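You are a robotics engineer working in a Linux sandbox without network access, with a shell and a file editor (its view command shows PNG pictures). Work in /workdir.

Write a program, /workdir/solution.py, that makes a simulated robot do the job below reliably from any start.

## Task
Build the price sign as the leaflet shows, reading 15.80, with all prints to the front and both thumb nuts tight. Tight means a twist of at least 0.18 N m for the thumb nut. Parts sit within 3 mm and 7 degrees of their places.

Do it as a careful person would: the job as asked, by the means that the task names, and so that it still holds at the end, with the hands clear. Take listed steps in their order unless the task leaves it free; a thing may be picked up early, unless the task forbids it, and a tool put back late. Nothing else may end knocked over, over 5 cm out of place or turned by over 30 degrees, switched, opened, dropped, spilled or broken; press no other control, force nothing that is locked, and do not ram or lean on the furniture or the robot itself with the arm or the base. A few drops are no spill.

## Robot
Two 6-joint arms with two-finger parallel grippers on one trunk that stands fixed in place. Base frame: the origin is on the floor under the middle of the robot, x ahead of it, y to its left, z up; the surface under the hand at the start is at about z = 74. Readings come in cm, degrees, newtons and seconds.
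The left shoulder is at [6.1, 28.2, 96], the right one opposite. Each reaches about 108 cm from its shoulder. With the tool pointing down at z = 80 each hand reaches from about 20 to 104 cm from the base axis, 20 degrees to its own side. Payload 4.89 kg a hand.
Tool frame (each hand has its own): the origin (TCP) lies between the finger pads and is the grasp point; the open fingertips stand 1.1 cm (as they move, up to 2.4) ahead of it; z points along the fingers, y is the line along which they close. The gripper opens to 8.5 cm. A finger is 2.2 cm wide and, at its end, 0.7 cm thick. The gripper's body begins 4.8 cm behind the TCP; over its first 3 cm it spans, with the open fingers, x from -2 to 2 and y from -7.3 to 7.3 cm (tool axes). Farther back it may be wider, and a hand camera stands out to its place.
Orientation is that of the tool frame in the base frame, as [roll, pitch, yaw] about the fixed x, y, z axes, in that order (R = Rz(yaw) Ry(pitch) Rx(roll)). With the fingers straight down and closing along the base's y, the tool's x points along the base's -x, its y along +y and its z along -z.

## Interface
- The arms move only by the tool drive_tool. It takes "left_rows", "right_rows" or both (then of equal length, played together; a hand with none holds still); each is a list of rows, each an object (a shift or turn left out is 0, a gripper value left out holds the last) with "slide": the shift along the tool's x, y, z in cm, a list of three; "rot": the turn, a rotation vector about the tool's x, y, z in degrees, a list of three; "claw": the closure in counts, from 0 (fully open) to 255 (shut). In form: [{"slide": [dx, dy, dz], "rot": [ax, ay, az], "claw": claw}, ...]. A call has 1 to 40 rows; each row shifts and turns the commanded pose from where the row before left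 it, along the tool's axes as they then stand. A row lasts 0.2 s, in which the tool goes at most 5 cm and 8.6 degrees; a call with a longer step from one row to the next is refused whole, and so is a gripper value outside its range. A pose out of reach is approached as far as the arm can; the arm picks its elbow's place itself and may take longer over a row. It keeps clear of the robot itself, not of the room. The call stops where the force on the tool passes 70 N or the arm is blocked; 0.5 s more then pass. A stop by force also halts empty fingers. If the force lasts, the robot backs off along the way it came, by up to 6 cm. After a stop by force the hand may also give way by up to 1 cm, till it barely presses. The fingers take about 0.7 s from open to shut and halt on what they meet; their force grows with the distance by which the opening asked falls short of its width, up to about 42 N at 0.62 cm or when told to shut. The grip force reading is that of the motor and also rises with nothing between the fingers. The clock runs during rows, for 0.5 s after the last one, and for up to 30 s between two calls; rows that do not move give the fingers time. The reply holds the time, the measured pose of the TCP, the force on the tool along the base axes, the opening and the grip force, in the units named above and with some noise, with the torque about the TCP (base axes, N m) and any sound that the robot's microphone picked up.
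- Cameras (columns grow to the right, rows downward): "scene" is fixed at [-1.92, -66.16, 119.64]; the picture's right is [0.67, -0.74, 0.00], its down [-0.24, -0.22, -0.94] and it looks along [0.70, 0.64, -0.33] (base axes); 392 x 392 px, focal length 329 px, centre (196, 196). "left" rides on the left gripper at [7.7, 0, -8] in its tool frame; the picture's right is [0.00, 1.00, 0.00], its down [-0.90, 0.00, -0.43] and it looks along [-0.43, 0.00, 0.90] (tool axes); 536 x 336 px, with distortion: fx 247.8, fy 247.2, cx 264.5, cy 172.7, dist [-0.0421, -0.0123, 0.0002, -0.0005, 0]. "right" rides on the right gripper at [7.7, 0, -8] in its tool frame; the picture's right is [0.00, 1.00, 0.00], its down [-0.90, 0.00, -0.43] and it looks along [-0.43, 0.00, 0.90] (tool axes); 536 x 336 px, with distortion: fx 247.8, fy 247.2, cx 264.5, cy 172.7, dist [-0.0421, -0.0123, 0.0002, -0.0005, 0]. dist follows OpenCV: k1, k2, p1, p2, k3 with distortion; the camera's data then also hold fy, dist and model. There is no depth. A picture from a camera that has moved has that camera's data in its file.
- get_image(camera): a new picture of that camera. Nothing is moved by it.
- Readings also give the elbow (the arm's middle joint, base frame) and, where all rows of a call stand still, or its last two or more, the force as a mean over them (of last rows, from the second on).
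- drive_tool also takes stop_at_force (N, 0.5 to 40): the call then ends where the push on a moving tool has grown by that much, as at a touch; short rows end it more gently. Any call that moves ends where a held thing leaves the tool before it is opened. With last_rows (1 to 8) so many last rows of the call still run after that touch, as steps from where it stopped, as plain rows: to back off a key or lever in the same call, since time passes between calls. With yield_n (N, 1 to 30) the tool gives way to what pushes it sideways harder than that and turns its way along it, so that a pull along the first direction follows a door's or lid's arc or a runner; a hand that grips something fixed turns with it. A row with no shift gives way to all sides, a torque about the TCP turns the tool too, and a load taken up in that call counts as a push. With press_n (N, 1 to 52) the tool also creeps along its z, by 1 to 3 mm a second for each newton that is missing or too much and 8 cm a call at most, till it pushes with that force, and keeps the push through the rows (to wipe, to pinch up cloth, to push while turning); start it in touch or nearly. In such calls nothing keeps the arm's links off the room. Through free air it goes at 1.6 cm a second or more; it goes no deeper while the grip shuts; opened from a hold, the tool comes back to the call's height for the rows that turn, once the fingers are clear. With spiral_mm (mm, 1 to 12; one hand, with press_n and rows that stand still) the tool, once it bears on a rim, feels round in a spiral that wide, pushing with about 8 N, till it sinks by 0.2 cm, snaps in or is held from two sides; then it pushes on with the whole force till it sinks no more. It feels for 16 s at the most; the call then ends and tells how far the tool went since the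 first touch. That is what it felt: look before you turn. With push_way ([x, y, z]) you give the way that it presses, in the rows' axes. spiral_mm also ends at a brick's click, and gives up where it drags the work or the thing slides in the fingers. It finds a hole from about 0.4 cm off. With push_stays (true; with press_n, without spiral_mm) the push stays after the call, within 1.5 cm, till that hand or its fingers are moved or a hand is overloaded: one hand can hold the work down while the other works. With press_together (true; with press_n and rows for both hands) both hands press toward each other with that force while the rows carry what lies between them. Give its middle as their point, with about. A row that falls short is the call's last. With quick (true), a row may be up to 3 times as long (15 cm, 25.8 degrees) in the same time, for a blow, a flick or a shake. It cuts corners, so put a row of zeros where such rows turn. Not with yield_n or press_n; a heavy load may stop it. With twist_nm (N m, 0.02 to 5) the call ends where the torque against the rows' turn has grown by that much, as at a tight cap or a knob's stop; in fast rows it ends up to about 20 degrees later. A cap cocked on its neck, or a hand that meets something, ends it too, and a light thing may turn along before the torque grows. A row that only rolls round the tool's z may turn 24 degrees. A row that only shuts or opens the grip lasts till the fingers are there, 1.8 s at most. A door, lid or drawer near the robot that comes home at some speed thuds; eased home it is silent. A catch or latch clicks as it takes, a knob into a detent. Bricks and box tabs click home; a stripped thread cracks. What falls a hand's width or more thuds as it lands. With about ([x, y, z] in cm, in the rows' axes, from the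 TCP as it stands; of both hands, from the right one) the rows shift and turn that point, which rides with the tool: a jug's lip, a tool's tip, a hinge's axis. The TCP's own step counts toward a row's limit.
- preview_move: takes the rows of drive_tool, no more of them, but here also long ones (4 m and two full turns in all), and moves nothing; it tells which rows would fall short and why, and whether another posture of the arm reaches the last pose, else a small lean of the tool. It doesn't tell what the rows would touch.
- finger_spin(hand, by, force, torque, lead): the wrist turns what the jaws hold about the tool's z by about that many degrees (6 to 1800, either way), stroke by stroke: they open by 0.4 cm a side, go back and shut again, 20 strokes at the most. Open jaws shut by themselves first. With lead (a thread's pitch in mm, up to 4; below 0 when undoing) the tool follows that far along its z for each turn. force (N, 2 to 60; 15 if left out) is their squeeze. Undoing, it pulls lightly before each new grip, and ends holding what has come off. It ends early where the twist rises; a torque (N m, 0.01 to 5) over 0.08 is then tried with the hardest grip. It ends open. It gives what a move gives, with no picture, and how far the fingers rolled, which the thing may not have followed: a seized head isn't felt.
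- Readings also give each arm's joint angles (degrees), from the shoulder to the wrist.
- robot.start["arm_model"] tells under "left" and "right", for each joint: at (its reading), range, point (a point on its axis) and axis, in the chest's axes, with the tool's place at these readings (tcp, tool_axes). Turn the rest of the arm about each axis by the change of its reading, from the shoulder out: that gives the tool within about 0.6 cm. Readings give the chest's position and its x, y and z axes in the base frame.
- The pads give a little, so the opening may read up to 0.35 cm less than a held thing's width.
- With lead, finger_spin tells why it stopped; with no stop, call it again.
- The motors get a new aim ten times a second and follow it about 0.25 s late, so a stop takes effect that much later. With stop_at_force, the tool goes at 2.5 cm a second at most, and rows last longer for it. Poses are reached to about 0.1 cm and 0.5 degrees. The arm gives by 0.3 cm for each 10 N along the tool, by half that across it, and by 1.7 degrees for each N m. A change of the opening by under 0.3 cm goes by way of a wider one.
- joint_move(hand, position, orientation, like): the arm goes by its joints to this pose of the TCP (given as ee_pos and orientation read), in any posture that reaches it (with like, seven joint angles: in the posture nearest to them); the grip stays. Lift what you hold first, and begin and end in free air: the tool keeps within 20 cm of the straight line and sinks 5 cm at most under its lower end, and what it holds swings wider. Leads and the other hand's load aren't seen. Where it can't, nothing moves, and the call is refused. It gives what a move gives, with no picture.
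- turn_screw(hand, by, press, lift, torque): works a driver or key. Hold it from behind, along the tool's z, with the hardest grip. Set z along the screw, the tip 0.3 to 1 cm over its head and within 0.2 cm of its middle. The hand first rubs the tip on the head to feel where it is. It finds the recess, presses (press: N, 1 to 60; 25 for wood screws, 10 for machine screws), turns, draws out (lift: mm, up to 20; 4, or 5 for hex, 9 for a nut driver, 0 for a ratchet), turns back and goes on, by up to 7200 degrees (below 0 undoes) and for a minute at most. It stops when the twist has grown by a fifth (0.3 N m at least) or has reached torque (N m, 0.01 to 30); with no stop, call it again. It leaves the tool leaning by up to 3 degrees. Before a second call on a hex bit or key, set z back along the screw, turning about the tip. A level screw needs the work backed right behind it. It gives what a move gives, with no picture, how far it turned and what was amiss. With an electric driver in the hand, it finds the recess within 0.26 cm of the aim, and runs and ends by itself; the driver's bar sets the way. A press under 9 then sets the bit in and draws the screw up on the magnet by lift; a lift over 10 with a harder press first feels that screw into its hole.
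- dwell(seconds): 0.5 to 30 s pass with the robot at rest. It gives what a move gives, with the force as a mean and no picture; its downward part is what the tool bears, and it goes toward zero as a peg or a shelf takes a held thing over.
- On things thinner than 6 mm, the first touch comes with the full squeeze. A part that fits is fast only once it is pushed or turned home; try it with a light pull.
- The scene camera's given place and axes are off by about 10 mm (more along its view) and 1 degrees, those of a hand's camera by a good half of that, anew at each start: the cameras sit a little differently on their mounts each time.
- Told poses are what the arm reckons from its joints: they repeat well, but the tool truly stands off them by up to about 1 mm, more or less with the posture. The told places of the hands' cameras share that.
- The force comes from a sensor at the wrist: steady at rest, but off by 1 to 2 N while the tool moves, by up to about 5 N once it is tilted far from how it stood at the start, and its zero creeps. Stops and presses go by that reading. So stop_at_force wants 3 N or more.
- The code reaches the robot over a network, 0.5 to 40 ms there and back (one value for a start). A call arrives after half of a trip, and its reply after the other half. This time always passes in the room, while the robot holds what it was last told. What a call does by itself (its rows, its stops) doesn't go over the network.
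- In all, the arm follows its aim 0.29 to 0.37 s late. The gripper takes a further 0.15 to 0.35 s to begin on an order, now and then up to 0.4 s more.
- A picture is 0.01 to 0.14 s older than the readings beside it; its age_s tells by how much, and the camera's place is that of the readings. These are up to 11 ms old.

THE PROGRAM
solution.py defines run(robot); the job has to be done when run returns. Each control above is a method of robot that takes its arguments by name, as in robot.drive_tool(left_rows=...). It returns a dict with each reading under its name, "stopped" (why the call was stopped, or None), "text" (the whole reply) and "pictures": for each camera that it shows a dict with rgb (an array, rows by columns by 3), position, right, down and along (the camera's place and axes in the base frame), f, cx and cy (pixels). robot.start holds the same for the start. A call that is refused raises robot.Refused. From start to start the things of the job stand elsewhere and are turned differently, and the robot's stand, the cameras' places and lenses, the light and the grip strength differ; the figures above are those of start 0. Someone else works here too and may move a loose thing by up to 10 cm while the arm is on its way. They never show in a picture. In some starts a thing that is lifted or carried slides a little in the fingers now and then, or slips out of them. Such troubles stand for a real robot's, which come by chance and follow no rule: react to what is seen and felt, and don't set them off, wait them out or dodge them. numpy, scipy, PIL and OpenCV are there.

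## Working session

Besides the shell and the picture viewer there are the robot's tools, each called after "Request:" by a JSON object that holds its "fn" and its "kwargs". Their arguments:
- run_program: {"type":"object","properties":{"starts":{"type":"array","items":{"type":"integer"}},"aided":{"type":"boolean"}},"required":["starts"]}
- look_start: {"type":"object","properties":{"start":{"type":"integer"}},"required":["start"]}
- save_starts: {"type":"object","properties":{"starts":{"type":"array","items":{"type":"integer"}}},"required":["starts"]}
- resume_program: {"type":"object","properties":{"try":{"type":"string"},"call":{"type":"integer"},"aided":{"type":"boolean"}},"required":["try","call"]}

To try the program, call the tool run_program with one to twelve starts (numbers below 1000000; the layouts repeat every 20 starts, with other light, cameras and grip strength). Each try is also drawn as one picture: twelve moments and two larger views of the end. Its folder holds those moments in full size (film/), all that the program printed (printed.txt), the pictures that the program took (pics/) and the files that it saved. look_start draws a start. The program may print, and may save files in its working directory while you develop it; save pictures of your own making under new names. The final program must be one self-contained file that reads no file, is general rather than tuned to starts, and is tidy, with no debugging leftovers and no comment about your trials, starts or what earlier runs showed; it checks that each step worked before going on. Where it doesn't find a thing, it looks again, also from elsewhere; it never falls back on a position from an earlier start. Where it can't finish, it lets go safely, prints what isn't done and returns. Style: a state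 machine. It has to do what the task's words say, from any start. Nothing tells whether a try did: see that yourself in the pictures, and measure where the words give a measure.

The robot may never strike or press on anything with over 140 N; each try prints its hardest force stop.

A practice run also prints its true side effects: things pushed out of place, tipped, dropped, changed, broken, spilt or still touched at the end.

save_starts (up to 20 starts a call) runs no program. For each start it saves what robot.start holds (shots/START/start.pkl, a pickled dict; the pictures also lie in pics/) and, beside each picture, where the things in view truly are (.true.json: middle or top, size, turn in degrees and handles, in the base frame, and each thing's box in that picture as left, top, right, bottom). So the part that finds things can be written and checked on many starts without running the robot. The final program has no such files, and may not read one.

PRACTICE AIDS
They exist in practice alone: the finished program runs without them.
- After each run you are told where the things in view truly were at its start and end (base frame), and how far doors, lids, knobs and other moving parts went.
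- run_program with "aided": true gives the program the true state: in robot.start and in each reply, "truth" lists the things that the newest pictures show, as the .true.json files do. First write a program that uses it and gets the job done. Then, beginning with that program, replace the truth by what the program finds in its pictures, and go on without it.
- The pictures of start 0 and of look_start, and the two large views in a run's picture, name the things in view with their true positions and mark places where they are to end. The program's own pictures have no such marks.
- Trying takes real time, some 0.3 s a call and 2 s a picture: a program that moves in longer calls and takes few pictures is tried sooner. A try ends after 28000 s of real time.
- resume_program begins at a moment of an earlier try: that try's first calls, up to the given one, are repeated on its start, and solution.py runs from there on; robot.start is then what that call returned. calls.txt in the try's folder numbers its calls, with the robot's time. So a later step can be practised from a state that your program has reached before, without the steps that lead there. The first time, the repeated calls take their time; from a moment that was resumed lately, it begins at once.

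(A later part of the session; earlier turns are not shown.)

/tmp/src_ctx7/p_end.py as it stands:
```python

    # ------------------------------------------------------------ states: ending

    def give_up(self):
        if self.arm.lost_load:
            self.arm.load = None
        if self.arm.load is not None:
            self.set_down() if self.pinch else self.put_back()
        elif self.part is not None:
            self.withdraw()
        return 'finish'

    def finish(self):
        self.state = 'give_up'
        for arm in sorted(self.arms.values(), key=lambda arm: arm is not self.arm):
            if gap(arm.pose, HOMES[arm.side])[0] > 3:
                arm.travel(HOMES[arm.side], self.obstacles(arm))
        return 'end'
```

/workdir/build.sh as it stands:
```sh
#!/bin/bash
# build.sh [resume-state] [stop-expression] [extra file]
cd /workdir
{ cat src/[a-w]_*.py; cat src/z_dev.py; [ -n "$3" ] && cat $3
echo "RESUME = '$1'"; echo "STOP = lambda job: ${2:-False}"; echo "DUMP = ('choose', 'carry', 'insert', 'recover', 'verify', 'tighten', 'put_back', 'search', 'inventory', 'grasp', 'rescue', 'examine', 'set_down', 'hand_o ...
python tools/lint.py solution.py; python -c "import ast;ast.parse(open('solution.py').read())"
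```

```bash
cd /workdir && cat drops.py && ./build.sh "" False drops.py && cat src/m_job.py
```

```text
_Job = Job
DROP_KINDS = ('board', 'star')
SKIP = (0, 1, 2, 3, 4, 5, 11, 12)
CHANCE = 1.0


class Job(_Job):
    """emulated slips"""
    def choose(self):
        while self.step in SKIP:
            self.step += 1
        return _Job.choose(self)

    def carry(self):
        if not hasattr(self, 'rng'):
            self.rng, self.dropped = np.random.default_rng(int(abs(self.robot.start['right_ee_pos'][0] * 100))), set()
        first = self.step not in self.dropped
        self.dropped.add(self.step)
        if not first or self.part.kind not in DROP_KINDS or self.rng.random() > CHANCE:
            return _Job.carry(self)
        arm = self.arm
        path = arm.route(self.over(self.seat(self.grip.seat_yaw), self.how.hover), self.obstacles(arm))
        if path is None:
            raise Trouble('no way')
        rows = []
        k = int(self.rng.integers(1, max(2, len(path) - 2)))
        for T in path[:k + 3][:39]:
            step = frame_step(inv(arm.aim) @ T)
            rows.append({'slide': step[:3].tolist(), 'rot': np.degrees(step[3:]).tolist()})
            arm.aim = T
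        rows[min(k, len(rows) - 1)]['claw'] = int((8.53 - self.how.width - 1.5) / 0.0334)
        arm.read(self.robot.drive_tool(**{f'{arm.side}_rows': rows})); arm.aim = arm.pose
        print('DROP', self.robot.calls, self.part.name); note('DROP', self.part.name)
        return 'recover'
unused local crease in __init__
unused local camera in slopes
unused local bodies in __init__
unused local T in snap
unused local signs in bounds
unused local spin in between
unused local elbow in balls
unused local misfit in read_tile
unused local spot in groove_turn
unused local tip in finger_balls
unused local y in finger_balls
unused local body in pinch_boxes
unused local first in pinch_boxes
unused local fit in calibrate
unused local name in choose
unused local fit in approach
unused local distances in examine
unused local far in hand_over


# ---------------------------------------------------------------- the job

class Handling:
    """How a kind of part is handled. grip: height of the grasp point over its foot; width: its size between
    the fingers; seat: height of its place over the table. Over that place, it first meets the sign at entry,
    and has gone in once it is below slack. beside: the way to a bare spot as high as the place."""

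    def __init__(self, grip, width, seat, entry, slack, beside=None):
        self.grip, self.width, self.seat, self.entry, self.slack, self.beside = grip, width, seat, entry, slack, beside
        self.hover = max(entry, PLATE + TILE_HEIGHT - seat) + SAG + 1.7


HANDLING = {'tile': Handling(7.0, 0.8, PLATE, 1.2, 0.6, (0, 2.2)), 'post': Handling(14.5, 2.0, PLATE, 2.8, 1.8, (0, 3)),
            'bar': Handling(2.6, 1.8, 8.8, 11.2, 3.0), 'board': Handling(7.2, 0.4, 10.2, 9.8, 3.0),
            'rail': Handling(2.55, 2.4, 17.6, 2.4, 1.0), 'nut': Handling(2.7, 2.56, 18.8, 1.2, 0.85, (3, 0)),
            'star': Handling(8.0, 0.4, 18.8, 1.4, 0.65, (3.5, 0))}
STEPS = [(name, x) for name, x in POCKETS.items()] + \
        [('post', -POST_X), ('post', POST_X), ('bar', 0), ('board', 0), ('rail', 0),
         ('nut', -POST_X), ('nut', POST_X), ('star', 0)]
HOMES = {'left': planar(31, 38, 112, 0) @ DOWN, 'right': planar(33, -48, 112, 0) @ DOWN}
SURVEY = {'left': ((43, 29, 12), (72, 29, 0), (56, 6, 12)), 'right': ((43, -33, 12), (72, -31, 0), (71, -6, 0))}
NUDGES = ((0, 0), (0, 0.14), (0, -0.14), (0.17, 0), (-0.17, 0))
POSE_DOUBT = spread(0.03, 0.03, 0.03, 0.06, 0.06, 0.06)
MOUNT_DOUBT = spread(0.6, 0.6, 0.6, 1.5, 1.5, 1.5)
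GROOVED = ('bar', 'board')
SLOT_STEPS = step_grid((1.5, 31), STILL, STILL, STILL, STILL, STILL)
SEAT_STEPS = step_grid(STILL, STILL, (1.4, 15), (6, 7), (4, 5), STILL)
MOST_SETBACKS = 12
MOST_PINCHES = 12
MOST_DOUBTS = 4
MOST_OFFERS = 5
MEETING_SPOTS, MEETING_HEIGHT = [(x, y) for x in (48, 56, 64) for y in (-10, 0, 10)], TABLE_HEIGHT + 27
HELD_STEPS = step_grid((0.6, 7), (0.4, 5), (0.3, 3), (8, 5), STILL, (3, 5))
NUT_TWIST = 0.26
OVERTRAVEL = 0.8


class Grip:
    """A way to hold a part: the arm, the tool's pose in the part's frame, and the turn of the part in its seat."""

    def __init__(self, arm, flip, lean, height, seat_yaw):
        self.arm, self.seat_yaw, self.key = arm, seat_yaw, (arm.side, flip, lean, seat_yaw)
        self.hold = planar(0, 0, height, flip) @ turn('y', lean) @ DOWN
        self.room, self.score = -99.0, -99.0


class Job:
    """A state machine: each state is a method that returns the name of the next."""

    def __init__(self, robot):
        self.robot, self.scene = robot, Scene()
        self.arms = {side: Arm(robot, side) for side in ('left', 'right')}
        self.state, self.arm = 'survey', self.arms['right']
        self.floor = TABLE_HEIGHT + 26
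        self.base, self.calibrated, self.overview, self.rounds = None, False, [], 0
        self.unread, self.lost, self.resume = [], None, None
        self.doubts, self.unconfirmed = 0, []
        self.step, self.setbacks, self.failed_grips = 0, 0, []
        self.part, self.grip, self.side_view = None, None, None
        self.leads, self.false_leads, self.oriented = [], [], False
        self.pinch, self.pinched, self.giver, self.offers = None, [], None, 0

    def advance(self):
        try:
            self.state = getattr(self, self.state)()
        except (Trouble, self.robot.Refused, ValueError) as trouble:
            if isinstance(trouble, ValueError): note('VALUEERROR', __import__('traceback').format_exc())
            self.state = self.setback(trouble)

    def setback(self, trouble):
        """The state in which to go on after something went wrong."""
        self.count(trouble)
        if self.state in ('give_up', 'finish'):
            return 'end'
        if self.setbacks > MOST_SETBACKS:
            return 'give_up'
        if self.giver is not None and self.arm.load is not None:
            return 'part_hands'
        if self.arm.lost_load:
            return 'recover'
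        if self.arm.load is not None:
            return 'set_down' if self.pinch else 'put_back'
        return 'withdraw' if self.part else 'search' if self.lost else 'read' if self.unread else 'survey'

    def count(self, trouble):
        say(f'{self.state}: {trouble}')
        note('SETBACK', self.state, trouble)
        self.setbacks += 1

    # ------------------------------------------------------------ helpers

    @property
    def how(self):
        return HANDLING[self.part.kind]

    def obstacles(self, arm, *skip):
        idle = [Body([box('unknown', (-5, 10.5), both(16), (-40, 2.5))], home)
                for side, home in HOMES.items() if side != arm.side]
        bodies = self.scene.things + self.scene.walls() + (self.scene.hand or idle)
        return Obstacles([body for body in bodies if body not in skip], self.floor)

    def other(self, arm):
        return self.arms['left' if arm.side == 'right' else 'right']

    def use(self, arm):
        """Send the other arm home and go on with this one."""
        if self.arm is not arm:
            self.go_home(self.arm)
        self.arm = arm

    def go_home(self, arm):
        if gap(arm.pose, HOMES[arm.side])[0] > 3:
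            arm.travel(HOMES[arm.side], self.obstacles(arm))

    def stand_up(self):
        """Raise the empty hand, and bring it upright if it leans far."""
        arm = self.arm
        arm.slide(shift(z=np.clip(TABLE_HEIGHT + 32 - arm.aim[2, 3], 0, 8)) @ arm.aim, 1.5, stop_at_force=30)
        if lean_of(arm.aim) > 35:
            x, y, z = arm.aim[:3, 3]
            arm.travel(planar(np.clip(x, 42, 65), np.clip(y, -35, 35), max(z, TABLE_HEIGHT + 30), 0) @ DOWN,
                       self.obstacles(arm))

    def peek(self, target, yaw, distances, leans, turns=(0,)):
        """A picture of the target from the first viewpoint that the arm can get to; None if there is none."""
        arm, obstacles = self.arm, self.obstacles(self.arm)
        inward = -np.sign(HOMES[arm.side][1, 3])
        choices = [(i + 1.5 * j + abs(more) / 15 + aside / 5, distance, lean, more, aside)
                   for i, distance in enumerate(distances) for j, lean in enumerate(leans)
                   for more in turns for aside in (0, 5, 10)]
        for _, distance, lean, more, aside in sorted(choices):
            path = arm.route(shift(y=inward * aside) @ arm.facing(target, yaw + more, distance, lean), obstacles)
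            if path is not None:
                arm.follow(path)
                arm.insist(arm.stopped in (None, FELL_SHORT))
                return arm.look()
        return None

    def study(self, *viewpoints):
        view = self.peek(*viewpoints)
        if view is None:
            raise Trouble(f'the {self.arm.side} arm has no free way to a viewpoint')
        return view

    def wide_views(self, spot):
        views = [self.peek((spot[0] + dx, spot[1] + dy, TABLE_HEIGHT), yaw, (38, 43, 34, 49, 54), (lean, lean - 12),
                           (0, 20, -20)) for dx, dy, yaw, lean in ((-3, -9, -10, 0), (3, 9, 10, 15))]
        return [v for v in views if v is not None]

    def look_over(self):
        """Pictures of the whole table from both hands; each round takes them from elsewhere."""
        back, yaw = ((0, 0), (5, 20), (3, -20))[self.rounds % 3]
        self.rounds, self.overview = self.rounds + 1, []
        for side, spots in SURVEY.items():
            self.use(self.arms[side])
            arm, views = self.arm, []
            for x, y, lean in spots:
                path = arm.route(planar(x - back, y, 109, yaw) @ turn('y', lean) @ DOWN, self.obstacles(arm))
                if path is not None:
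                    arm.follow(path)
                    arm.insist(arm.stopped in (None, FELL_SHORT))
                views.append(arm.look())
            if not arm.camera.balanced:
                arm.camera.balance(views, PALETTE[TABLE] / table_colour(views))
            self.overview += views

    def seek(self, thing, then):
        if thing is self.part and (thing.astray or thing.kind not in PATCHES):
            thing.astray = True
            raise Trouble(f'the {thing.name} is not where it was')
        self.count(f'the {thing.name} is not where it was')
        self.lost, self.resume = thing, then
        return 'search' if self.setbacks <= MOST_SETBACKS else 'give_up'

    def seat(self, yaw, dx=0.0, dy=0.0):
        return self.base.pose @ planar(STEPS[self.step][1] + dx, dy, self.how.seat, yaw)

    def over(self, place, height):
        """The tool's pose that has the held part at that height over a place."""
        return shift(z=height) @ place @ inv(self.arm.load.pose)

    def lower(self, place, entry, clear=0.0):
        """Feel the held part down to a place, slowly from over the entry on, or from the height clear if that is more;
        gives the height at which it stops. Between the posts it stops just short, for a push would spread them."""
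        arm, foot, height = self.arm, self.arm.load.pose[:3, 3], max(entry + SAG, clear)
        start = self.over(place, height)
        if start[2, 3] > arm.aim[2, 3]:
            arm.rise(start[2, 3] - arm.aim[2, 3], 0.7)
        if arm.slide(start, 1.0, stop_at_force=8):
            arm.settle(start, foot, 0.05)
            pressed = self.part.kind not in GROOVED or place[2, 3] < TABLE_HEIGHT + RACK_RIM
            arm.feel(shift(z=-height + (-OVERTRAVEL if pressed else 0.25)) @ arm.aim)
        note('stopped', str(arm.stopped)[:20], arm.force, arm.torque, brief(inv(place) @ arm.pose @ arm.load.pose))
        return apply(arm.pose, foot)[2] - place[2, 3]

    def gauge(self, height):
        """Touch the held part, which stopped at that height, down beside its place to learn how far it has slid
        in the fingers."""
        (dx, dy), entry = self.how.beside, self.how.entry
        spot = self.seat(self.grip.seat_yaw, -dx if STEPS[self.step][1] > 0 else dx, dy)
        slid = self.lower(spot, entry, height + entry + 0.3)
        note('SLID', slid)
        if slid > 3.9:
            raise Trouble(f'the {self.part.name} meets something on its way down')
        self.arm.load.pose = self.arm.load.pose @ shift(z=-slid)
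        return slid

    def let_go(self, pose, carrier):
        """Open the fingers, at first only so far that they catch the part if it rocks, and rise."""
        part, arm, width = self.part, self.arm, self.arm.held_width
        part.pose, part.carrier, arm.load = pose, carrier, None
        self.scene.things.append(part)
        arm.open(width + 0.35, wait=4)
        arm.open(width + (PINCH_GAP if self.pinch else 1.4))
        if self.pinch or lean_of(arm.pose) > 30:
            arm.back_off(6.0)
        elif part.kind != 'nut' or carrier is not self.base:
            arm.rise(part.height - self.how.grip + 5.0)

    def grips(self, arm):
        """The ways for the arm to hold the part, best first."""
        part, how, options = self.part, self.how, []
        now, later = self.obstacles(arm, part), self.obstacles(arm, part, *self.scene.hand)
        seat_yaws = {'post': (180 * (STEPS[self.step][1] > 0),), 'bar': (0, 180), 'rail': (0, 180), 'nut': (0, 180)}

        def ease(T, obstacles, rise, wanted):
            there = arm.reach(T)
            if there is None or arm.reach(shift(z=rise) @ T) is None:
                return -99.0, -99.0
            joints = there[0]
            room = arm.room([T], obstacles, joints, opening=how.width + 1.4)[0]
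            return room, min(room, wanted) - 0.002 * abs(joints[5]) - 0.01 * max(0, 60 - joints[2])

        flips = (180, 0, 90, 270, 45, 135, 225, 315) if part.kind == 'nut' else (180, 0)
        leans = (0,) if part.kind in ('bar', 'rail', 'nut') else (0, -8, 8, -15, 15, -22, 22)
        for flip, lean, yaw in product(flips, leans, seat_yaws.get(part.kind, (0,))):
            grip = Grip(arm, flip, lean, how.grip, yaw - flip * (part.kind == 'nut'))
            here, first = ease(part.pose @ grip.hold, now, 8, 1.8)
            there, second = ease(self.seat(grip.seat_yaw) @ grip.hold, later, how.hover + 2, 1.0)
            grip.room = min(here, there)
            grip.score = first + second - 0.03 * abs(lean) - 1.5 * self.failed_grips.count(grip.key)
            options.append(grip)
        return sorted(options, key=lambda grip: -grip.score)

    def best_arm(self):
        def fitness(arm):
            across = max(0.0, -np.sign(HOMES[arm.side][1, 3]) * self.part.pose[1, 3])
            return self.grips(arm)[0].score - 0.04 * across + 0.1 * (arm is self.arm)

        return max(self.arms.values(), key=fitness)

    def near_seat(self, reach):
        return np.linalg.norm(self.part.pose[:2, 3] - self.seat(0)[:2, 3]) < reach

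    # ------------------------------------------------------------ states: getting to know the table

    def survey(self):
        scene = self.scene
        self.look_over()
        scene.front_edge, scene.left_edge = table_edges(self.overview)
        if self.calibrated:
            return 'inventory'
< truncated lines 319-341 >
...{base: spread(1, 1, 0.1, 0.05, 0.05, 2)}, scene.around(base), mount=MOUNT_DOUBT,
                  slip=POSE_DOUBT, reaches=(3, 2))
        note('base', brief(base.pose), *[fit.support(base, v) for v in views])
        good = [v.camera for v in views if fit.support(base, v) > 0.6]
        if any(good.count(arm.camera) < 3 for arm in self.arms.values()):
            for arm, mount in zip(self.arms.values(), mounts):
                arm.camera.mount = mount
            raise Trouble('the close pictures of the base do not agree')
        self.calibrated = True
        return 'inventory'

    def inventory(self):
        scene = self.scene
        scene.things, strictness = [self.base], max(0.7, 1 - 0.1 * self.setbacks)
        scene.discover('leaflet', scene.map(self.overview))
        area = scene.map(self.overview)
        for kind in scene.missing():
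            scene.discover(kind, area, strictness)
        note('found', scene.missing(), *[f'{t.kind[:5]} {max(m[0] for m in t.matches):.2f}' for t in scene.things[1:] if not t.carrier])
        check(self, 'inventory')
        if set(scene.missing()) - ({'leaflet'} if self.setbacks > 1 else set()):
            raise Trouble('not found: ' + ', '.join(scene.missing()))
        self.floor = TABLE_HEIGHT
        self.unread = [t for kind in ('tile rack', 'star rack', 'board rack') for t in scene.every(kind)]
        return 'read'

    def read(self):
        """Read the prints in one rack, which also tells which side is the front."""
        scene, rack = self.scene, self.unread[0]
        self.use(self.arms['left' if rack.pose[1, 3] > 0 else 'right'])
        yaw = yaw_of(rack.pose) + 90 + (0, 12, -12)[self.setbacks % 3]
        view = self.study(apply(rack.pose, (0, 0, 4)), yaw, (24, 28), (-22, -12, 0), (0, 15, -15, 30, -30))
        support = scene.refine(rack, [view], 1.6)
        if support < SURE:
            return self.seek(rack, 'read')
        parts = scene.riders(rack)
        names = [read_front(view, part) for part in parts]
        note('read', rack.kind, support, names)
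        if not any(names):
            scene.move(rack, rack.pose @ turn('z', 180))
        if not all(names):
            raise Trouble(f'the prints in the {rack.name} were not read')
        for part, name in zip(parts, names):
            part.label(name)
            part.print = print_on(view, part)
        self.unread.pop(0)
        absent = {name for name, _ in STEPS} - {t.name for t in scene.things}
        if absent and not self.unread:
            self.unread = scene.every('tile rack')
            raise Trouble('no tile reads ' + ', '.join(sorted(absent)))
        if self.unread:
            return 'read'
        self.setbacks = 0
        return 'choose'

    def search(self):
        """Find a thing that has been moved: from above its old place, else from all over the table."""
        scene, thing = self.scene, self.lost
        x, y = thing.pose[:2, 3]
        yaws = (0,) if thing.kind == 'nut' else yaw_of(thing.pose) + np.arange(-75, 76, 3)
        views = self.wide_views((x, y))
        found = bool(views) and scene.locate(thing, Map(views, (x - 32, x + 32), (y - 32, y + 32)), yaws, 0.9, 13.0)
        note('search', thing.kind, found, [(round(m[0], 2), brief(m[2])[[0, 1, 5]]) for m in thing.matches], error(self, thing))
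        if not found and self.arm.load is None:
            self.look_over()
            found = scene.locate(thing, scene.map(self.overview), yaws, 0.85)
        if not found:
            self.resume = 'read' if self.unread else 'choose'
            if thing is self.part:
                thing.astray, self.lost = True, None
            raise Trouble(f'the {thing.name} was not found')
        if self.resume == 'choose' and self.part and self.setbacks > 1:
            self.part.astray |= np.linalg.norm(thing.pose[:2, 3] - (x, y)) < 1
        self.lost = None
        return self.resume

    # ------------------------------------------------------------ states: one part after the other

    def choose(self):
        if self.step == len(STEPS):
            return 'finish'
        if self.lost is not None:
            return 'search'
        name, x = STEPS[self.step]
        if self.part is None:
            spot = apply(self.base.pose, (x, 0, 0))
            waiting = [t for t in self.scene.things if t.name == name and not t.placed]
            self.part = min(waiting, key=lambda t: np.linalg.norm(t.pose[:3, 3] - spot))
        if self.giver is not None:
            return 'hand_over'
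        if self.part.astray:
            return 'recover'
        self.use(self.best_arm())
        return 'find'

    def find(self):
        """Look at the part from the side."""
        part = self.part
        yaw = 0 if part.root.kind == 'nut' else wrap(yaw_of(part.root.pose) + 90, 180)
        self.side_view = self.study(apply(part.pose, (0, 0, 0.6 * part.height)), yaw, (20, 24, 28, 34), (0, -10),
                                    (0, 25, -25, 50, -50))
        support = self.scene.refine(part.root, [self.side_view], 1.2)
        note('found', self.arm.side, support, error(self, part))
        return 'approach' if support > SURE else self.seek(part.root, 'choose')

    def approach(self):
        """Bring the open fingers over the part, and measure it from there."""
        scene, part, arm, how = self.scene, self.part, self.arm, self.how
        arm.open(how.width + 2.4)
        rise = part.height - how.grip + (7.5 if part.kind in ('bar', 'rail') else 4.0)
        for self.grip in self.grips(arm)[:6]:
            path = arm.route(shift(z=rise) @ part.pose @ self.grip.hold, self.obstacles(arm))
            if path is not None and self.grip.room > 0.1:
                break
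            self.failed_grips.append(self.grip.key)
        else:
            part.astray |= self.setbacks > 1
            raise Trouble(f'the {arm.side} hand has no free way to the {part.name}')
        arm.insist(arm.follow(path))
        view = arm.look()
        check(self, 'above')
        body, views = scene.whole(part.root), [self.side_view, view]
        fit = Fit(views, {body: spread(1, 1, 0.05, 0.1, 0.1, 3)}, scene.around(part.root), slip=POSE_DOUBT,
                  reaches=(5, 3, 2.5))
        supports = [fit.support(body, v) for v in views]
        if min(supports) < 0.35:
            note('above', *supports)
            return self.seek(part.root, 'choose')
        told = view.tool @ inv(view.slip) @ inv(view.tool) @ body.pose
        scene.move(part.root, planar(*told[:3, 3], yaw_of(told)))
        note('above', self.grip.key, self.grip.room, *supports, error(self, part))
        if part.carrier not in (None, self.base):
            scene.align(views, part.carrier)
            support, miss = scene.measure(part, views, SLOT_STEPS, spread(0.5, 0.03, 0.03, 0.1, 0.1, 0.3))
            note('own', support, brief(miss))
            if support < 0.3 and self.setbacks:
                part.astray = True
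                return self.seek(part, 'choose')
            if abs(miss[0, 3]) > 0.25 and part.kind != 'post':
                part.pose = part.pose @ shift(miss[0, 3])
        if part.kind == 'nut' and part.carrier is self.base:
            return 'tighten'
        angle = groove_turn(views, part) if part.kind == 'post' else 0
        if angle:
            part.pose = part.pose @ turn('z', angle)
            self.count('the groove of the post faces another way')
            return 'approach' if self.setbacks <= MOST_SETBACKS else 'give_up'
        return 'grasp'

    def grasp(self):
        part, arm, how = self.part, self.arm, self.how
        goal = planar(*part.pose[:3, 3], yaw_of(part.pose)) @ self.grip.hold
        arm.open(how.width + 1.4)
        arm.insist(arm.slide(shift(z=1.5) @ goal, 1.0, stop_at_force=8) and arm.feel(goal, 8, 0.3))
        arm.settle(goal, within=0.08)
        arm.shut()
        if not how.width - 0.3 < arm.opening < how.width + 0.3:
            raise Trouble(f'the fingers did not close on the {part.name}')
        note('gripped', arm.opening, arm.squeeze, arm.force)
        if part.home is None and not part.astray:
            part.home = part.carrier, inv(part.root.pose) @ part.pose if part.carrier else part.pose
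        part.astray = False
        self.scene.things.remove(part)
        arm.load = Body(part.solids, frame((inv(arm.pose) @ part.pose)[:3, 3] * (1, 0, 1), self.grip.hold[:3, :3].T))
        arm.held_width = how.width
        if self.giver is not None:
            return 'part_hands'
        depth = how.entry + 1.5 if self.near_seat(1.5) else 4.0 if part.kind == 'post' else 3.0
        arm.insist(arm.slide(shift(z=depth) @ arm.aim, 0.5, stop_at_force=12))
        look(self, 'lifted')
        return 'carry'

    def carry(self):
        """Bring the part over its place and see that the base is still there; a broad part would hide it."""
        arm, obstacles = self.arm, self.obstacles(self.arm)
        near = np.sign(apply(inv(self.base.pose), arm.chain.points[0])[1])
        for aside in (7 * near, -7 * near, 0) if self.part.kind in ('bar', 'rail') else (0,):
            path = arm.route(self.over(self.seat(self.grip.seat_yaw, 0, aside), self.how.hover), obstacles)
            if path is not None:
                break
        else:
            raise Trouble(f'the {arm.side} arm has no free way to the sign')
        arm.insist(arm.follow(path))
        found = self.scene.confirm(self.base, arm.look())
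        check(self, 'carried')
        note('base', float(found), error(self, self.base))
        if not found:
            return self.seek(self.base, 'carry')
        if aside:
            arm.insist(arm.slide(self.over(self.seat(self.grip.seat_yaw), self.how.hover), 2.0))
        return 'insert'

    def insert(self):
        """Feel the part down into its place. If it stops early, see whether it only hangs lower in the fingers;
        if it caught on something, try a little to each side."""
        part, how = self.part, self.how
        for nudge in NUDGES[:3 if part.kind in GROOVED else None]:
            height = self.lower(self.seat(self.grip.seat_yaw, *nudge), how.entry)
            if height > how.slack and how.beside and height - self.gauge(height) < how.slack:
                height = self.lower(self.seat(self.grip.seat_yaw, *nudge), how.entry)
            look(self, 'inserted')
            if height < 0.15 - OVERTRAVEL:
                raise Trouble(f'nothing bears the {part.name}')
            if height < how.slack:
                self.let_go(self.seat(self.grip.seat_yaw), self.base)
                return 'tighten' if part.kind == 'nut' else 'verify'
        raise Trouble(f'the {part.name} does not go in')

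    def tighten(self):
        """Spin the nut down, then make sure by a slow turn that it holds the twist."""
        arm, how = self.arm, self.how
        goal = shift(z=0.5) @ self.part.pose @ self.grip.hold
        arm.open(how.width + 1.4)
        arm.insist(arm.feel(goal, 12, 0.3))
        arm.settle(goal, within=0.06)
        for calls in range(7):
            arm.read(self.robot.finger_spin(hand=arm.side, by=1800, force=15, torque=0.35, lead=1.0))
            arm.aim = arm.pose
            note('spin', arm.text.split('\n')[-3:], brief(arm.pose))
            if arm.stopped or calls > 1:
                arm.shut()
                if arm.opening < how.width - 0.5:
                    raise Trouble('the nut is not on its stud')
                before = heading(arm.pose)
                arm.follow(between(arm.aim, arm.aim @ turn('z', 30), 30), twist_nm=NUT_TWIST)
                tight = 'torque grew' in (arm.stopped or '')
                note('check', arm.opening, str(arm.stopped)[:150], before - heading(arm.pose))
                arm.open(how.width + 1.4)
                if tight:
                    arm.rise(4.0)
                    return 'verify'
        raise Trouble('the nut does not get tight')

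    def verify(self):
        """Measure from above and from the side how the part sits in the sign."""
        scene, part = self.scene, self.part
        views, yaw = [self.arm.look()], wrap(yaw_of(self.base.pose) + 90, 180)
        views.append(self.peek(apply(part.pose, (0, 0, 0.5 * part.height)), yaw, (24, 28, 33), (-22, -10),
                               (0, 20, -20, 40, -40)))
        views = [v for v in views if v is not None]
        check(self, 'verify')
        scene.align(views, self.base)
        share, miss = scene.measure(part, views, SEAT_STEPS, spread(0.15, 0.1, 0.5, 2, 1.5, 1))
        middle = np.array([0, 0, part.height / 2])
        offset = np.abs(apply(miss, middle) - middle).max()
        leans = [scene.post_lean(post, views) for post in scene.every('post') if part.kind in GROOVED]
        angle = gap(miss, np.eye(4))[1] + (part.kind == 'post' and groove_turn(views, part) or 0)
        note('verify', share, brief(miss), np.array(leans), error(self, part))
        if share < 0.35 or offset > 0.25 or angle > 6 or np.abs(leans).max(initial=0) > 0.2:
            note('VERIFY FAILED')
            self.doubts += 1
            if self.doubts <= MOST_DOUBTS:
                part.astray = share < 0.35 or offset > 1.0
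                part.pose = part.pose @ miss if part.astray else self.seat(self.grip.seat_yaw, 0.8 * sum(leans))
                raise Trouble(f'the {part.name} does not sit right')
            self.unconfirmed.append(part.name)
        part.placed, self.part = True, None
        self.step, self.setbacks, self.doubts = self.step + 1, 0, 0
        self.failed_grips, self.false_leads, self.pinched = [], [], []
        return 'choose'

    # ------------------------------------------------------------ states: putting things right

    def withdraw(self):
        """Open the empty fingers and rise, to begin the step anew."""
        arm = self.arm
        if self.grip is not None:
            self.failed_grips.append(self.grip.key)
        arm.open(max(arm.opening + 0.6, self.how.width + 1.4))
        self.stand_up()
        return 'choose'

    def put_back(self):
        """Set the part down, so that it can be measured and taken afresh."""
        scene, part, arm = self.scene, self.part, self.arm
        if self.setbacks > 2:
            self.failed_grips.append(self.grip.key)
        arm.rise(np.clip(TABLE_HEIGHT + 36 - arm.aim[2, 3], 0, 3), 0.7)
        if part.kind == 'post' or part.home is None:
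            carrier, place = None, scene.free_places(part, shift(z=TABLE_HEIGHT), arm.pose @ arm.load.pose)[0]
        else:
            carrier, place = part.home
        hover = self.how.hover if part.kind == 'tile' else 5.5
        arm.travel(self.over(place if carrier is None else carrier.pose @ place, hover), self.obstacles(arm))
        if carrier is not None:
            scene.confirm(carrier, arm.look())
            place = carrier.pose @ place
        self.lower(place, 0.0 if carrier is None else RACK_RIM - RACK_FLOOR)
        self.let_go(place, carrier)
        return 'choose'
```

```bash
cd /workdir && sed -n 262,292p src/m_job.py; cat src/n_rescue.py src/p_end.py
```

```text
        scene.front_edge, scene.left_edge = table_edges(self.overview)
        if self.calibrated:
            return 'inventory'
        scene.things = []
        for kind in ('base', 'leaflet'):
            scene.discover(kind, scene.map(self.overview), 0.8)
        if not scene.every('base'):
            raise Trouble('the base was not found')
        self.base = scene.every('base')[0]
        Fit(self.overview, {self.base: ON_TABLE}, mount=MOUNT_DOUBT / 2)
        scene.discover('post rack', scene.map(self.overview), 0.8)
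        note('edge', scene.front_edge, scene.left_edge, *[f'{t.kind[:5]} {max(m[0] for m in t.matches):.2f}' for t in scene.things if not t.carrier])
        return 'calibrate'

    def calibrate(self):
        """Learn how each camera sits on its hand, from close pictures of the base."""
        scene, base, views = self.scene, self.base, []
        self.floor = TABLE_HEIGHT + (10 if scene.every('post rack') and scene.every('leaflet') else 20)
        for arm in sorted(self.arms.values(), key=lambda arm: arm is not self.arm):
            self.use(arm)
            for yaw, lean in ((-80, 15), (0, -12), (0, 25), (80, 15)):
                views.append(self.peek(apply(base.pose, (0, 0, 2)), yaw, (24, 28, 32, 37), (lean, lean - 10)))
        views = [v for v in views if v is not None]
        mounts = [arm.camera.mount for arm in self.arms.values()]
        Fit(views, {base: ON_TABLE}, scene.around(base), mount=MOUNT_DOUBT, reaches=(16, 10, 6, 3), spacing=7)
        fit = Fit(views, {base: spread(1, 1, 0.1, 0.05, 0.05, 2)}, scene.around(base), mount=MOUNT_DOUBT,
                  slip=POSE_DOUBT, reaches=(3, 2))
        note('base', brief(base.pose), *[fit.support(base, v) for v in views])
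        good = [v.camera for v in views if fit.support(base, v) > 0.6]
        if any(good.count(arm.camera) < 3 for arm in self.arms.values()):
            for arm, mount in zip(self.arms.values(), mounts):

    # ------------------------------------------------------------ states: a part that has fallen

    def recover(self):
        """Look from high up for a part that has slipped out or is not where it should be."""
        scene, arm, part, how = self.scene, self.arm, self.part, self.how
        if arm.load is not None:
            part.pose, arm.load = arm.pose @ arm.load.pose, None
        if part in scene.things:
            scene.things.remove(part)
        part.carrier, part.astray, self.pinch, self.grip = None, True, None, None
        self.floor = TABLE_HEIGHT + max(12, how.seat + how.entry + part.height + 2)
        arm.slide(shift(z=np.clip(self.floor + 4 - arm.aim[2, 3], 0.5, 10)) @ arm.aim, 1.5, stop_at_force=30)
        arm.open(8.5)
        near = part.middle
        searches = [self.wide_views(near)]
        if self.false_leads:
            self.look_over()
            searches.append(self.overview)
        leads = [lead for views in searches if views for lead in Silhouette(part, views, scene).candidates(near)]
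        note('leads', *[np.r_[spot, merit] for spot, merit in leads])

        def promise(lead):
            spot, merit = lead
            followed = sum(np.linalg.norm(spot - old) < 4 for old in self.false_leads)
            return merit - 0.005 * np.linalg.norm(spot[:2] - near[:2]) - 0.15 * followed

        self.leads = [spot for spot, _ in sorted(leads, key=promise, reverse=True)[:2]] + [near]
        return 'examine'

    def examine(self):
        """Follow the next lead, and measure from close by how the part lies."""
        scene, part = self.scene, self.part
        if not self.leads:
            raise Trouble(f'the {part.name} was not found')
        spot, size = self.leads.pop(0), np.ptp(bounds(part.solids), axis=0).max()
        if abs(spot[1]) > 14:
            self.use(self.arms['left' if spot[1] > 0 else 'right'])
        self.floor = max(TABLE_HEIGHT + 10, spot[2] + min(size / 2, spot[2] - TABLE_HEIGHT) + 3)
        self.arm.open(8.5)
        distances = max(20, 1.2 * size) + np.array([0, 4, 9, 15])
        views = [self.peek(spot, yaw, distances, (0, 12), (0, 25, -25, 50, -50)) for yaw in (-100, 0, 100)]
        views = [v for v in views if v is not None]
        pose, merit = Silhouette(part, views, scene).trace(spot) if len(views) > 1 else (None, 0.0)
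        note('merit', len(views), merit)
        if merit < LEAST_MERIT - 0.01 * len(self.false_leads):
            self.false_leads.append(spot)
            return 'examine'
        part.pose = pose
        if part.kind == 'bar' and tilt_of(pose) > 90:
            part.pose = pose @ shift(z=1.4) @ turn('x', 180)
        if part.kind == 'post' and tilt_of(pose) < 10:
            part.pose = pose @ turn('z', groove_turn(views, part) or 0)
        oriented = part.kind not in PRINTED or orient(part, views)
        if not oriented and abs(pose[2, 1]) < 0.8:
            fronts = [self.peek(part.middle, heading(pose) + more, distances + 4, (-22, -12, 0), (0, 20, -20, 40, -40))
                      for more in (90, -90)]
            oriented = orient(part, [v for v in fronts if v is not None])
        scene.things.append(part)
        self.floor, self.side_view, self.oriented = TABLE_HEIGHT, views[len(views) // 2], oriented
        traced(self, oriented)
        if part.kind == 'nut' and tilt_of(pose) < 10 and self.near_seat(0.4):
            part.pose, part.carrier, part.astray = self.seat(0), self.base, False
            return 'choose'
        if oriented and tilt_of(part.pose) < 4 and len(self.failed_grips) < 4:
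            part.pose = planar(*part.pose[:3, 3], yaw_of(part.pose))
            arm = self.best_arm()
            if self.grips(arm)[0].room > 0.3:
                self.use(arm)
                return 'approach'
        return 'rescue'

    def fits_sign(self, arm, pinch):
        """Whether the arm can put the board or the star in its place while it holds it that way."""
        tool = self.seat(0) @ pinch.hold
        if self.part.kind in RESTS or not self.oriented or pinch.width > 1 or lean_of(tool) > 50:
            return False
        there = arm.reach(tool)
        if there is None or arm.reach(shift(z=self.how.hover + 2) @ tool) is None:
            return False
        return arm.room([tool], self.obstacles(arm, self.part), there[0], opening=pinch.opening)[0] > 0.5

    def ranked_pinches(self):
        """The pinches of the part, each with an arm, best first."""
        part, options = self.part, []
        others = [t for t in self.scene.things if t is not part] + self.scene.walls()
        for pinch, arm in product(pinches(part, others)[:200], self.arms.values()):
            tool = part.pose @ pinch.hold
            tried = sum(gap(tool, old)[0] < 1.5 and gap(tool, old)[1] < 40 for old in self.pinched)
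            across = max(0.0, -np.sign(HOMES[arm.side][1, 3]) * tool[1, 3])
            worth = pinch.merit - 0.4 * tried - 0.01 * across + 0.05 * (arm is self.arm)
            if part.kind not in RESTS:
                worth += 1.2 if self.fits_sign(arm, pinch) else 1.0 * leaves_room(part, pinch)
            options.append((worth, pinch, arm))
        return [option[1:] for option in sorted(options, key=lambda option: -option[0])]

    def reach_pinch(self):
        """Bring a hand to just short of the best pinch that it has a free way to; gives that pinch, or None."""
        scene, part = self.scene, self.part
        fine = Obstacles(pieces([t for t in scene.things if t is not part]) + scene.walls(), TABLE_HEIGHT)
        tries = {arm: 0 for arm in self.arms.values()}
        for pinch, arm in self.ranked_pinches():
            tool = part.pose @ pinch.hold
            there, start, lifted = arm.reach(tool), tool @ shift(z=-6), shift(z=6) @ tool
            if there is None or tries[arm] > 12 or arm.reach(lifted) is None or \
                    arm.room([tool, start], fine, there[0], opening=pinch.opening)[0] < -0.05:
                continue
            tries[arm] += 1
            self.use(arm)
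            arm.open(pinch.opening)
            path = arm.route(start, self.obstacles(arm), (tool, lifted))
            if path is not None:
                self.pinched.append(tool)
                arm.insist(arm.follow(path))
                return pinch
        return None

    def rescue(self):
        """Pinch the part as it lies, and lift it."""
        part = self.part
        if len(self.pinched) >= MOST_PINCHES:
            return 'give_up'
        pinch = self.reach_pinch()
        if pinch is None:
            return 'drag'
        arm, tool = self.arm, part.pose @ pinch.hold
        direct = self.fits_sign(arm, pinch)
        note('pinch', arm.side, pinch.width, pinch.merit, 'lean', lean_of(tool), lean_of(pinch.rest @ pinch.hold), 'rest', tilt_of(pinch.rest), pinch.drop)
        arm.insist(arm.slide(tool @ shift(z=-2), 1.0, stop_at_force=8))
        arm.settle(tool @ shift(z=-2), within=0.06)
        if not arm.feel(arm.aim @ shift(z=2)):
            arm.insist(gap(arm.pose, tool)[0] < 0.5)
            arm.back_off(finger_tip(pinch.width) - finger_tip(pinch.opening) + 0.03)
        arm.shut()
        note('pinched', arm.opening, arm.squeeze, arm.force, brief(inv(tool) @ arm.pose))
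        if abs(arm.opening - pinch.width) > 0.4 + 0.05 * pinch.width:
            raise Trouble(f'the fingers did not close on the {part.name}')
        self.scene.things.remove(part)
        self.pinch, arm.held_width = pinch, pinch.width
        arm.load = Body(part.solids, frame((inv(arm.pose) @ part.pose)[:3, 3], pinch.hold[:3, :3].T))
        arm.load.pose[1, 3] = inv(pinch.hold)[1, 3]
        arm.insist(arm.slide(shift(z=5) @ arm.aim, 0.5, stop_at_force=15))
        look(self, 'lifted')
        if direct:
            self.pinch, self.grip, part.astray = None, Grip(arm, 0, 0, 0, 0), False
            return 'carry'
        self.offers = 0
        return 'set_down' if part.kind in RESTS or not leaves_room(part, pinch) else 'offer'

    def set_down(self):
        """Bring the pinched part to its rest at a free place."""
        scene, part, arm, pinch = self.scene, self.part, self.arm, self.pinch
        obstacles = self.obstacles(arm)
        for place in scene.free_places(part, pinch.rest, arm.pose @ arm.load.pose):
            goal = self.over(place, pinch.drop)
            there, clear = arm.reach(goal), goal @ shift(z=-6)
            if there is not None and arm.room([shift(z=2.5) @ goal], obstacles, there[0])[0] > 0.3:
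                path = arm.route(shift(z=4.5) @ goal, obstacles, (goal, clear, shift(z=8) @ clear))
                if path is not None:
                    break
        else:
            raise Trouble(f'the {arm.side} arm has no free way to a free place')
        arm.insist(arm.follow(path))
        if arm.slide(shift(z=1.5) @ goal, 0.5, stop_at_force=8):
            arm.settle(shift(z=1.5) @ goal, within=0.2)
            arm.feel(shift(z=-1.5 - 0.6 * (pinch.drop == 0)) @ arm.aim, 5.0)
        note('set', str(arm.stopped)[:20], arm.force, brief(inv(place) @ arm.pose @ arm.load.pose))
        look(self, 'set')
        self.let_go(place, None)
        self.stand_up()
        scene.things.remove(part)
        self.pinch, self.leads, self.failed_grips = None, [part.middle], []
        return 'examine'

    def drag(self):
        """Press a fingertip on a part that the fingers can't get round, and draw it to where there is more room."""
        scene, part = self.scene, self.part
        others = Obstacles(pieces([t for t in scene.things if t is not part]) + scene.walls(), TABLE_HEIGHT)
        for (tool, way), arm in product(drags(part, others)[:40], (self.arm, self.other(self.arm))):
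            if arm.reach(tool) is not None and arm.reach(way @ tool) is not None:
                self.use(arm)
                arm.shut()
                path = arm.route(shift(z=6) @ tool, self.obstacles(arm), (tool, way @ tool))
                if path is not None:
                    break
        else:
            raise Trouble(f'no hand has a free way to the {part.name}')
        self.pinched.append(tool)
        note('drag', arm.side, brief(tool), way[:2, 3])
        arm.insist(arm.follow(path))
        if arm.slide(shift(z=1.0) @ tool, 0.5, stop_at_force=8) and not arm.feel(shift(z=-0.5) @ tool, 4.0):
            arm.drive(rows_through(arm.aim, line(arm.aim, way @ arm.aim, 0.4)), press_n=5, yield_n=10)
            arm.aim = arm.pose
            part.pose = way @ part.pose
        self.stand_up()
        scene.things.remove(part)
        self.leads = [part.middle]
        return 'examine'

    # ------------------------------------------------------------ states: from one hand to the other

    def offer(self):
        """Hold the board or the star, which can't stand by itself, upright in the air for the other hand."""
        scene, part, arm = self.scene, self.part, self.arm
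        taker, options = self.other(arm), []
        for (x, y), yaw in product(MEETING_SPOTS, range(0, 360, 15)):
            place = planar(x, y, MEETING_HEIGHT, yaw)
            joints = arm.posture(self.over(place, 0))
            if joints is not None and taker.reach(planar(x, y, MEETING_HEIGHT + 16, 0) @ DOWN) is not None:
                strain = abs(joints[4] - 90) + 0.5 * abs(joints[2] - 105) + 0.1 * abs(joints[5] - arm.joints[5])
                options.append((strain + 0.3 * max(0, abs(joints[3] - 90) - 60), place))
        arm.slide(shift(z=max(0.0, MEETING_HEIGHT - arm.aim[2, 3])) @ arm.aim, 2.0, stop_at_force=15)
        for _, place in sorted(options, key=lambda option: option[0])[:15]:
            goal = self.over(place, 0)
            path = arm.route(goal, self.obstacles(arm), [goal @ shift(z=-8)])
            if path is not None:
                break
        else:
            raise Trouble(f'the {arm.side} arm has no free way to the other hand')
        note('offer', brief(place), lean_of(goal))
        arm.insist(arm.follow(path))
        arm.settle(goal, within=0.2)
        scene.things.append(part)
        scene.hand = pieces([Body(hand_solids(arm.opening), arm.pose)])
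        self.giver, self.arm = arm, taker
        return 'hand_over'

    def hand_over(self):
        """See with the free hand's camera how the other hand holds the part; take it if it is upright."""
        scene, part, giver = self.scene, self.part, self.giver
        giver.read(self.robot.dwell(seconds=0.5))
        part.pose, self.offers = giver.pose @ giver.load.pose, self.offers + 1
        if giver.lost_load or self.offers > MOST_OFFERS:
            self.end_offer()
            return 'recover' if giver.lost_load else 'set_down'
        self.arm.open(8.5)
        far = heading(part.pose) + (90 if part.pose[:3, 1] @ giver.pose[:3, 2] < 0 else -90)
        views = [self.peek(part.middle, far + more, (22, 26, 30), (-22, -12, 0), (0, 15, -15)) for more in (-40, 40, 0)]
        views = [v for v in views if v is not None]
        share, miss = scene.measure(part, views, HELD_STEPS, spread(0.5, 0.3, 0.3, 4, 2, 3))
        note('offered', len(views), share, brief(miss))
        if share < 0.35:
            raise Trouble(f'the {part.name} was not seen in the {giver.side} hand')
        part.pose = part.pose @ miss
        self.oriented = self.oriented or orient(part, views)
        giver.load.pose = inv(giver.pose) @ part.pose
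        traced(self, self.oriented)
        if not self.oriented:
            raise Trouble(f'the print of the {part.name} was not seen')
        if tilt_of(part.pose) > 3:
            self.end_offer()
            return 'offer'
        part.pose, self.side_view = planar(*part.pose[:3, 3], yaw_of(part.pose)), views[-1]
        return 'approach'

    def end_offer(self):
        """Go on with the hand that holds the part."""
        self.use(self.giver)
        self.scene.things.remove(self.part)
        self.giver, self.scene.hand = None, []

    def part_hands(self):
        """Both hands hold the part: the first lets go and leaves."""
        arm, giver = self.arm, self.giver
        giver.load = None
        giver.open(self.pinch.opening)
        giver.slide(giver.aim @ shift(z=-7), 1.0, stop_at_force=30)
        arm.slide(shift(z=4) @ arm.aim, 1.0, stop_at_force=12)
        self.scene.hand = pieces([Body(hand_solids(arm.opening), arm.pose),
                                  Body(arm.load.solids, arm.pose @ arm.load.pose)])
        self.go_home(giver)
        self.giver, self.pinch, self.scene.hand = None, None, []
        return 'carry'

    # ------------------------------------------------------------ states: ending

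    def give_up(self):
        """Set down what a hand still holds, and let go."""
        if self.giver is not None:
            self.end_offer() if self.arm.load is None else self.part_hands()
        if self.arm.lost_load:
            self.arm.load = None
        if self.arm.load is not None:
            self.set_down() if self.pinch else self.put_back()
        elif self.part is not None:
            self.withdraw()
        return 'finish'

    def finish(self):
        self.use(self.other(self.arm))
        self.go_home(self.arm)
        return 'end'

    def report(self):
        undone = [name for name, _ in STEPS[self.step:]]
        if undone:
            say('Not done; still to be fitted:', ', '.join(undone))
        if self.unconfirmed:
            say('Fitted, but not seen to sit right:', ', '.join(self.unconfirmed))
        if not undone and not self.unconfirmed:
            say('The sign is built, and both nuts are tight.')
```

```bash
cd /workdir && cat tools/t43.py | head -40; cat tools/n.sh; (timeout 550 python tools/t43.py 2>&1 | tail -20)
```

```text
__name__='x'; exec(open('/workdir/tools/dev.py').read())
NOTES=open('/dev/null','w')
run='027_start131'
f=sorted(glob.glob(f'/workdir/runs/{run}/state_verify_*'),key=lambda f:int(f.split('_')[-1][:-4]))[-3]
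job=undump(f,FakeTap()); n=int(f.split('_')[-1][:-4]); part=job.part
V=[v for v in loadrun(run,job) if n<v.call<=n+4]
job.scene.align(V,job.base)
body=Body(part.solids,part.pose); 
E0=[Edges(v,body,job.scene.around(part)) for v in V]
for e in E0: e.search(3)
print(job.scene.measure(part,V,SEAT_STEPS,spread(0.15, 0.1, 0.5, 2, 1.5, 1)))
ims=[]
for v in V:
    c=v.pixels(part.middle).astype(int); ims.append(draw(v,E0,4,(max(0,c[0]-80),max(0,c[1]-90),c[0]+80,c[1]+90)))
cv2.imwrite('/workdir/v/star.png',tile_imgs(ims,2))
print([brief(v.slip) for v in V])
whole=job.scene.whole(job.base)
E=[Edges(v,whole,job.scene.around(job.base)) for v in V]
for e in E: e.search(3)
cv2.imwrite('/workdir/v/star.png',draw(V[1],E,3))
for v in V: v.slip=np.eye(4)
print(brief(job.scene.measure(part,V,SEAT_STEPS,spread(0.15, 0.1, 0.5, 2, 1.5, 1))[1]))
for t in V[1].truth:
    if t['name'] in ('sign base','top rail','offer star','name board'): print(t)
print(brief(job.base.pose),brief(part.pose))
#!/bin/bash
# n.sh run-dir-prefix from-call to-call : notes without the noise
awk -v a=${2:-0} -v b=${3:-99999} '/^\[/{c=substr($1,2)+0} c>=a && c<=b' /workdir/runs/$1*/notes.txt | grep -v "every row\|^    trace\|^    confirm\|^    misfits" | cut -c1-${4:-170}
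(0.3877192992089831, array([[ 1.   , -0.004, -0.011,  0.016],
       [ 0.004,  1.   , -0.009,  0.024],
       [ 0.011,  0.009,  1.   ,  0.38 ],
       [ 0.   ,  0.   ,  0.   ,  1.   ]]))
[array([ 0.02, -0.  ,  0.03, -0.05, -0.11,  0.21]), array([-0.06,  0.02, -0.01, -0.  ,  0.26,  0.18])]
[ 0.02  0.01  0.35  0.3  -0.73  0.48]
{'name': 'sign base', 'centre': [71.0, -3.0, 76.2], 'size': [30.4, 9.0, 4.4], 'yaw': -88.0, 'tilt': 0, 'foot_top_z': [74.0, 78.4]}
{'name': 'name board', 'centre': [71.0, -3.1, 87.8], 'size': [25.6, 0.4, 7.2], 'yaw': -88.0, 'tilt': 0, 'foot_top_z': [84.2, 91.4]}
{'name': 'top rail', 'centre': [71.0, -3.1, 92.9], 'size': [29.2, 2.4, 2.6], 'yaw': -88.0, 'tilt': 0, 'foot_top_z': [91.6, 94.2]}
{'name': 'offer star', 'centre': [71.0, -3.1, 97.2], 'size': [7.2, 0.4, 8.8], 'yaw': -88.0, 'tilt': 0, 'foot_top_z': [92.8, 101.6]}
[ 71.    -3.07  74.     0.     0.   -88.31] [ 71.    -3.07  92.8    0.     0.   -88.31]
```

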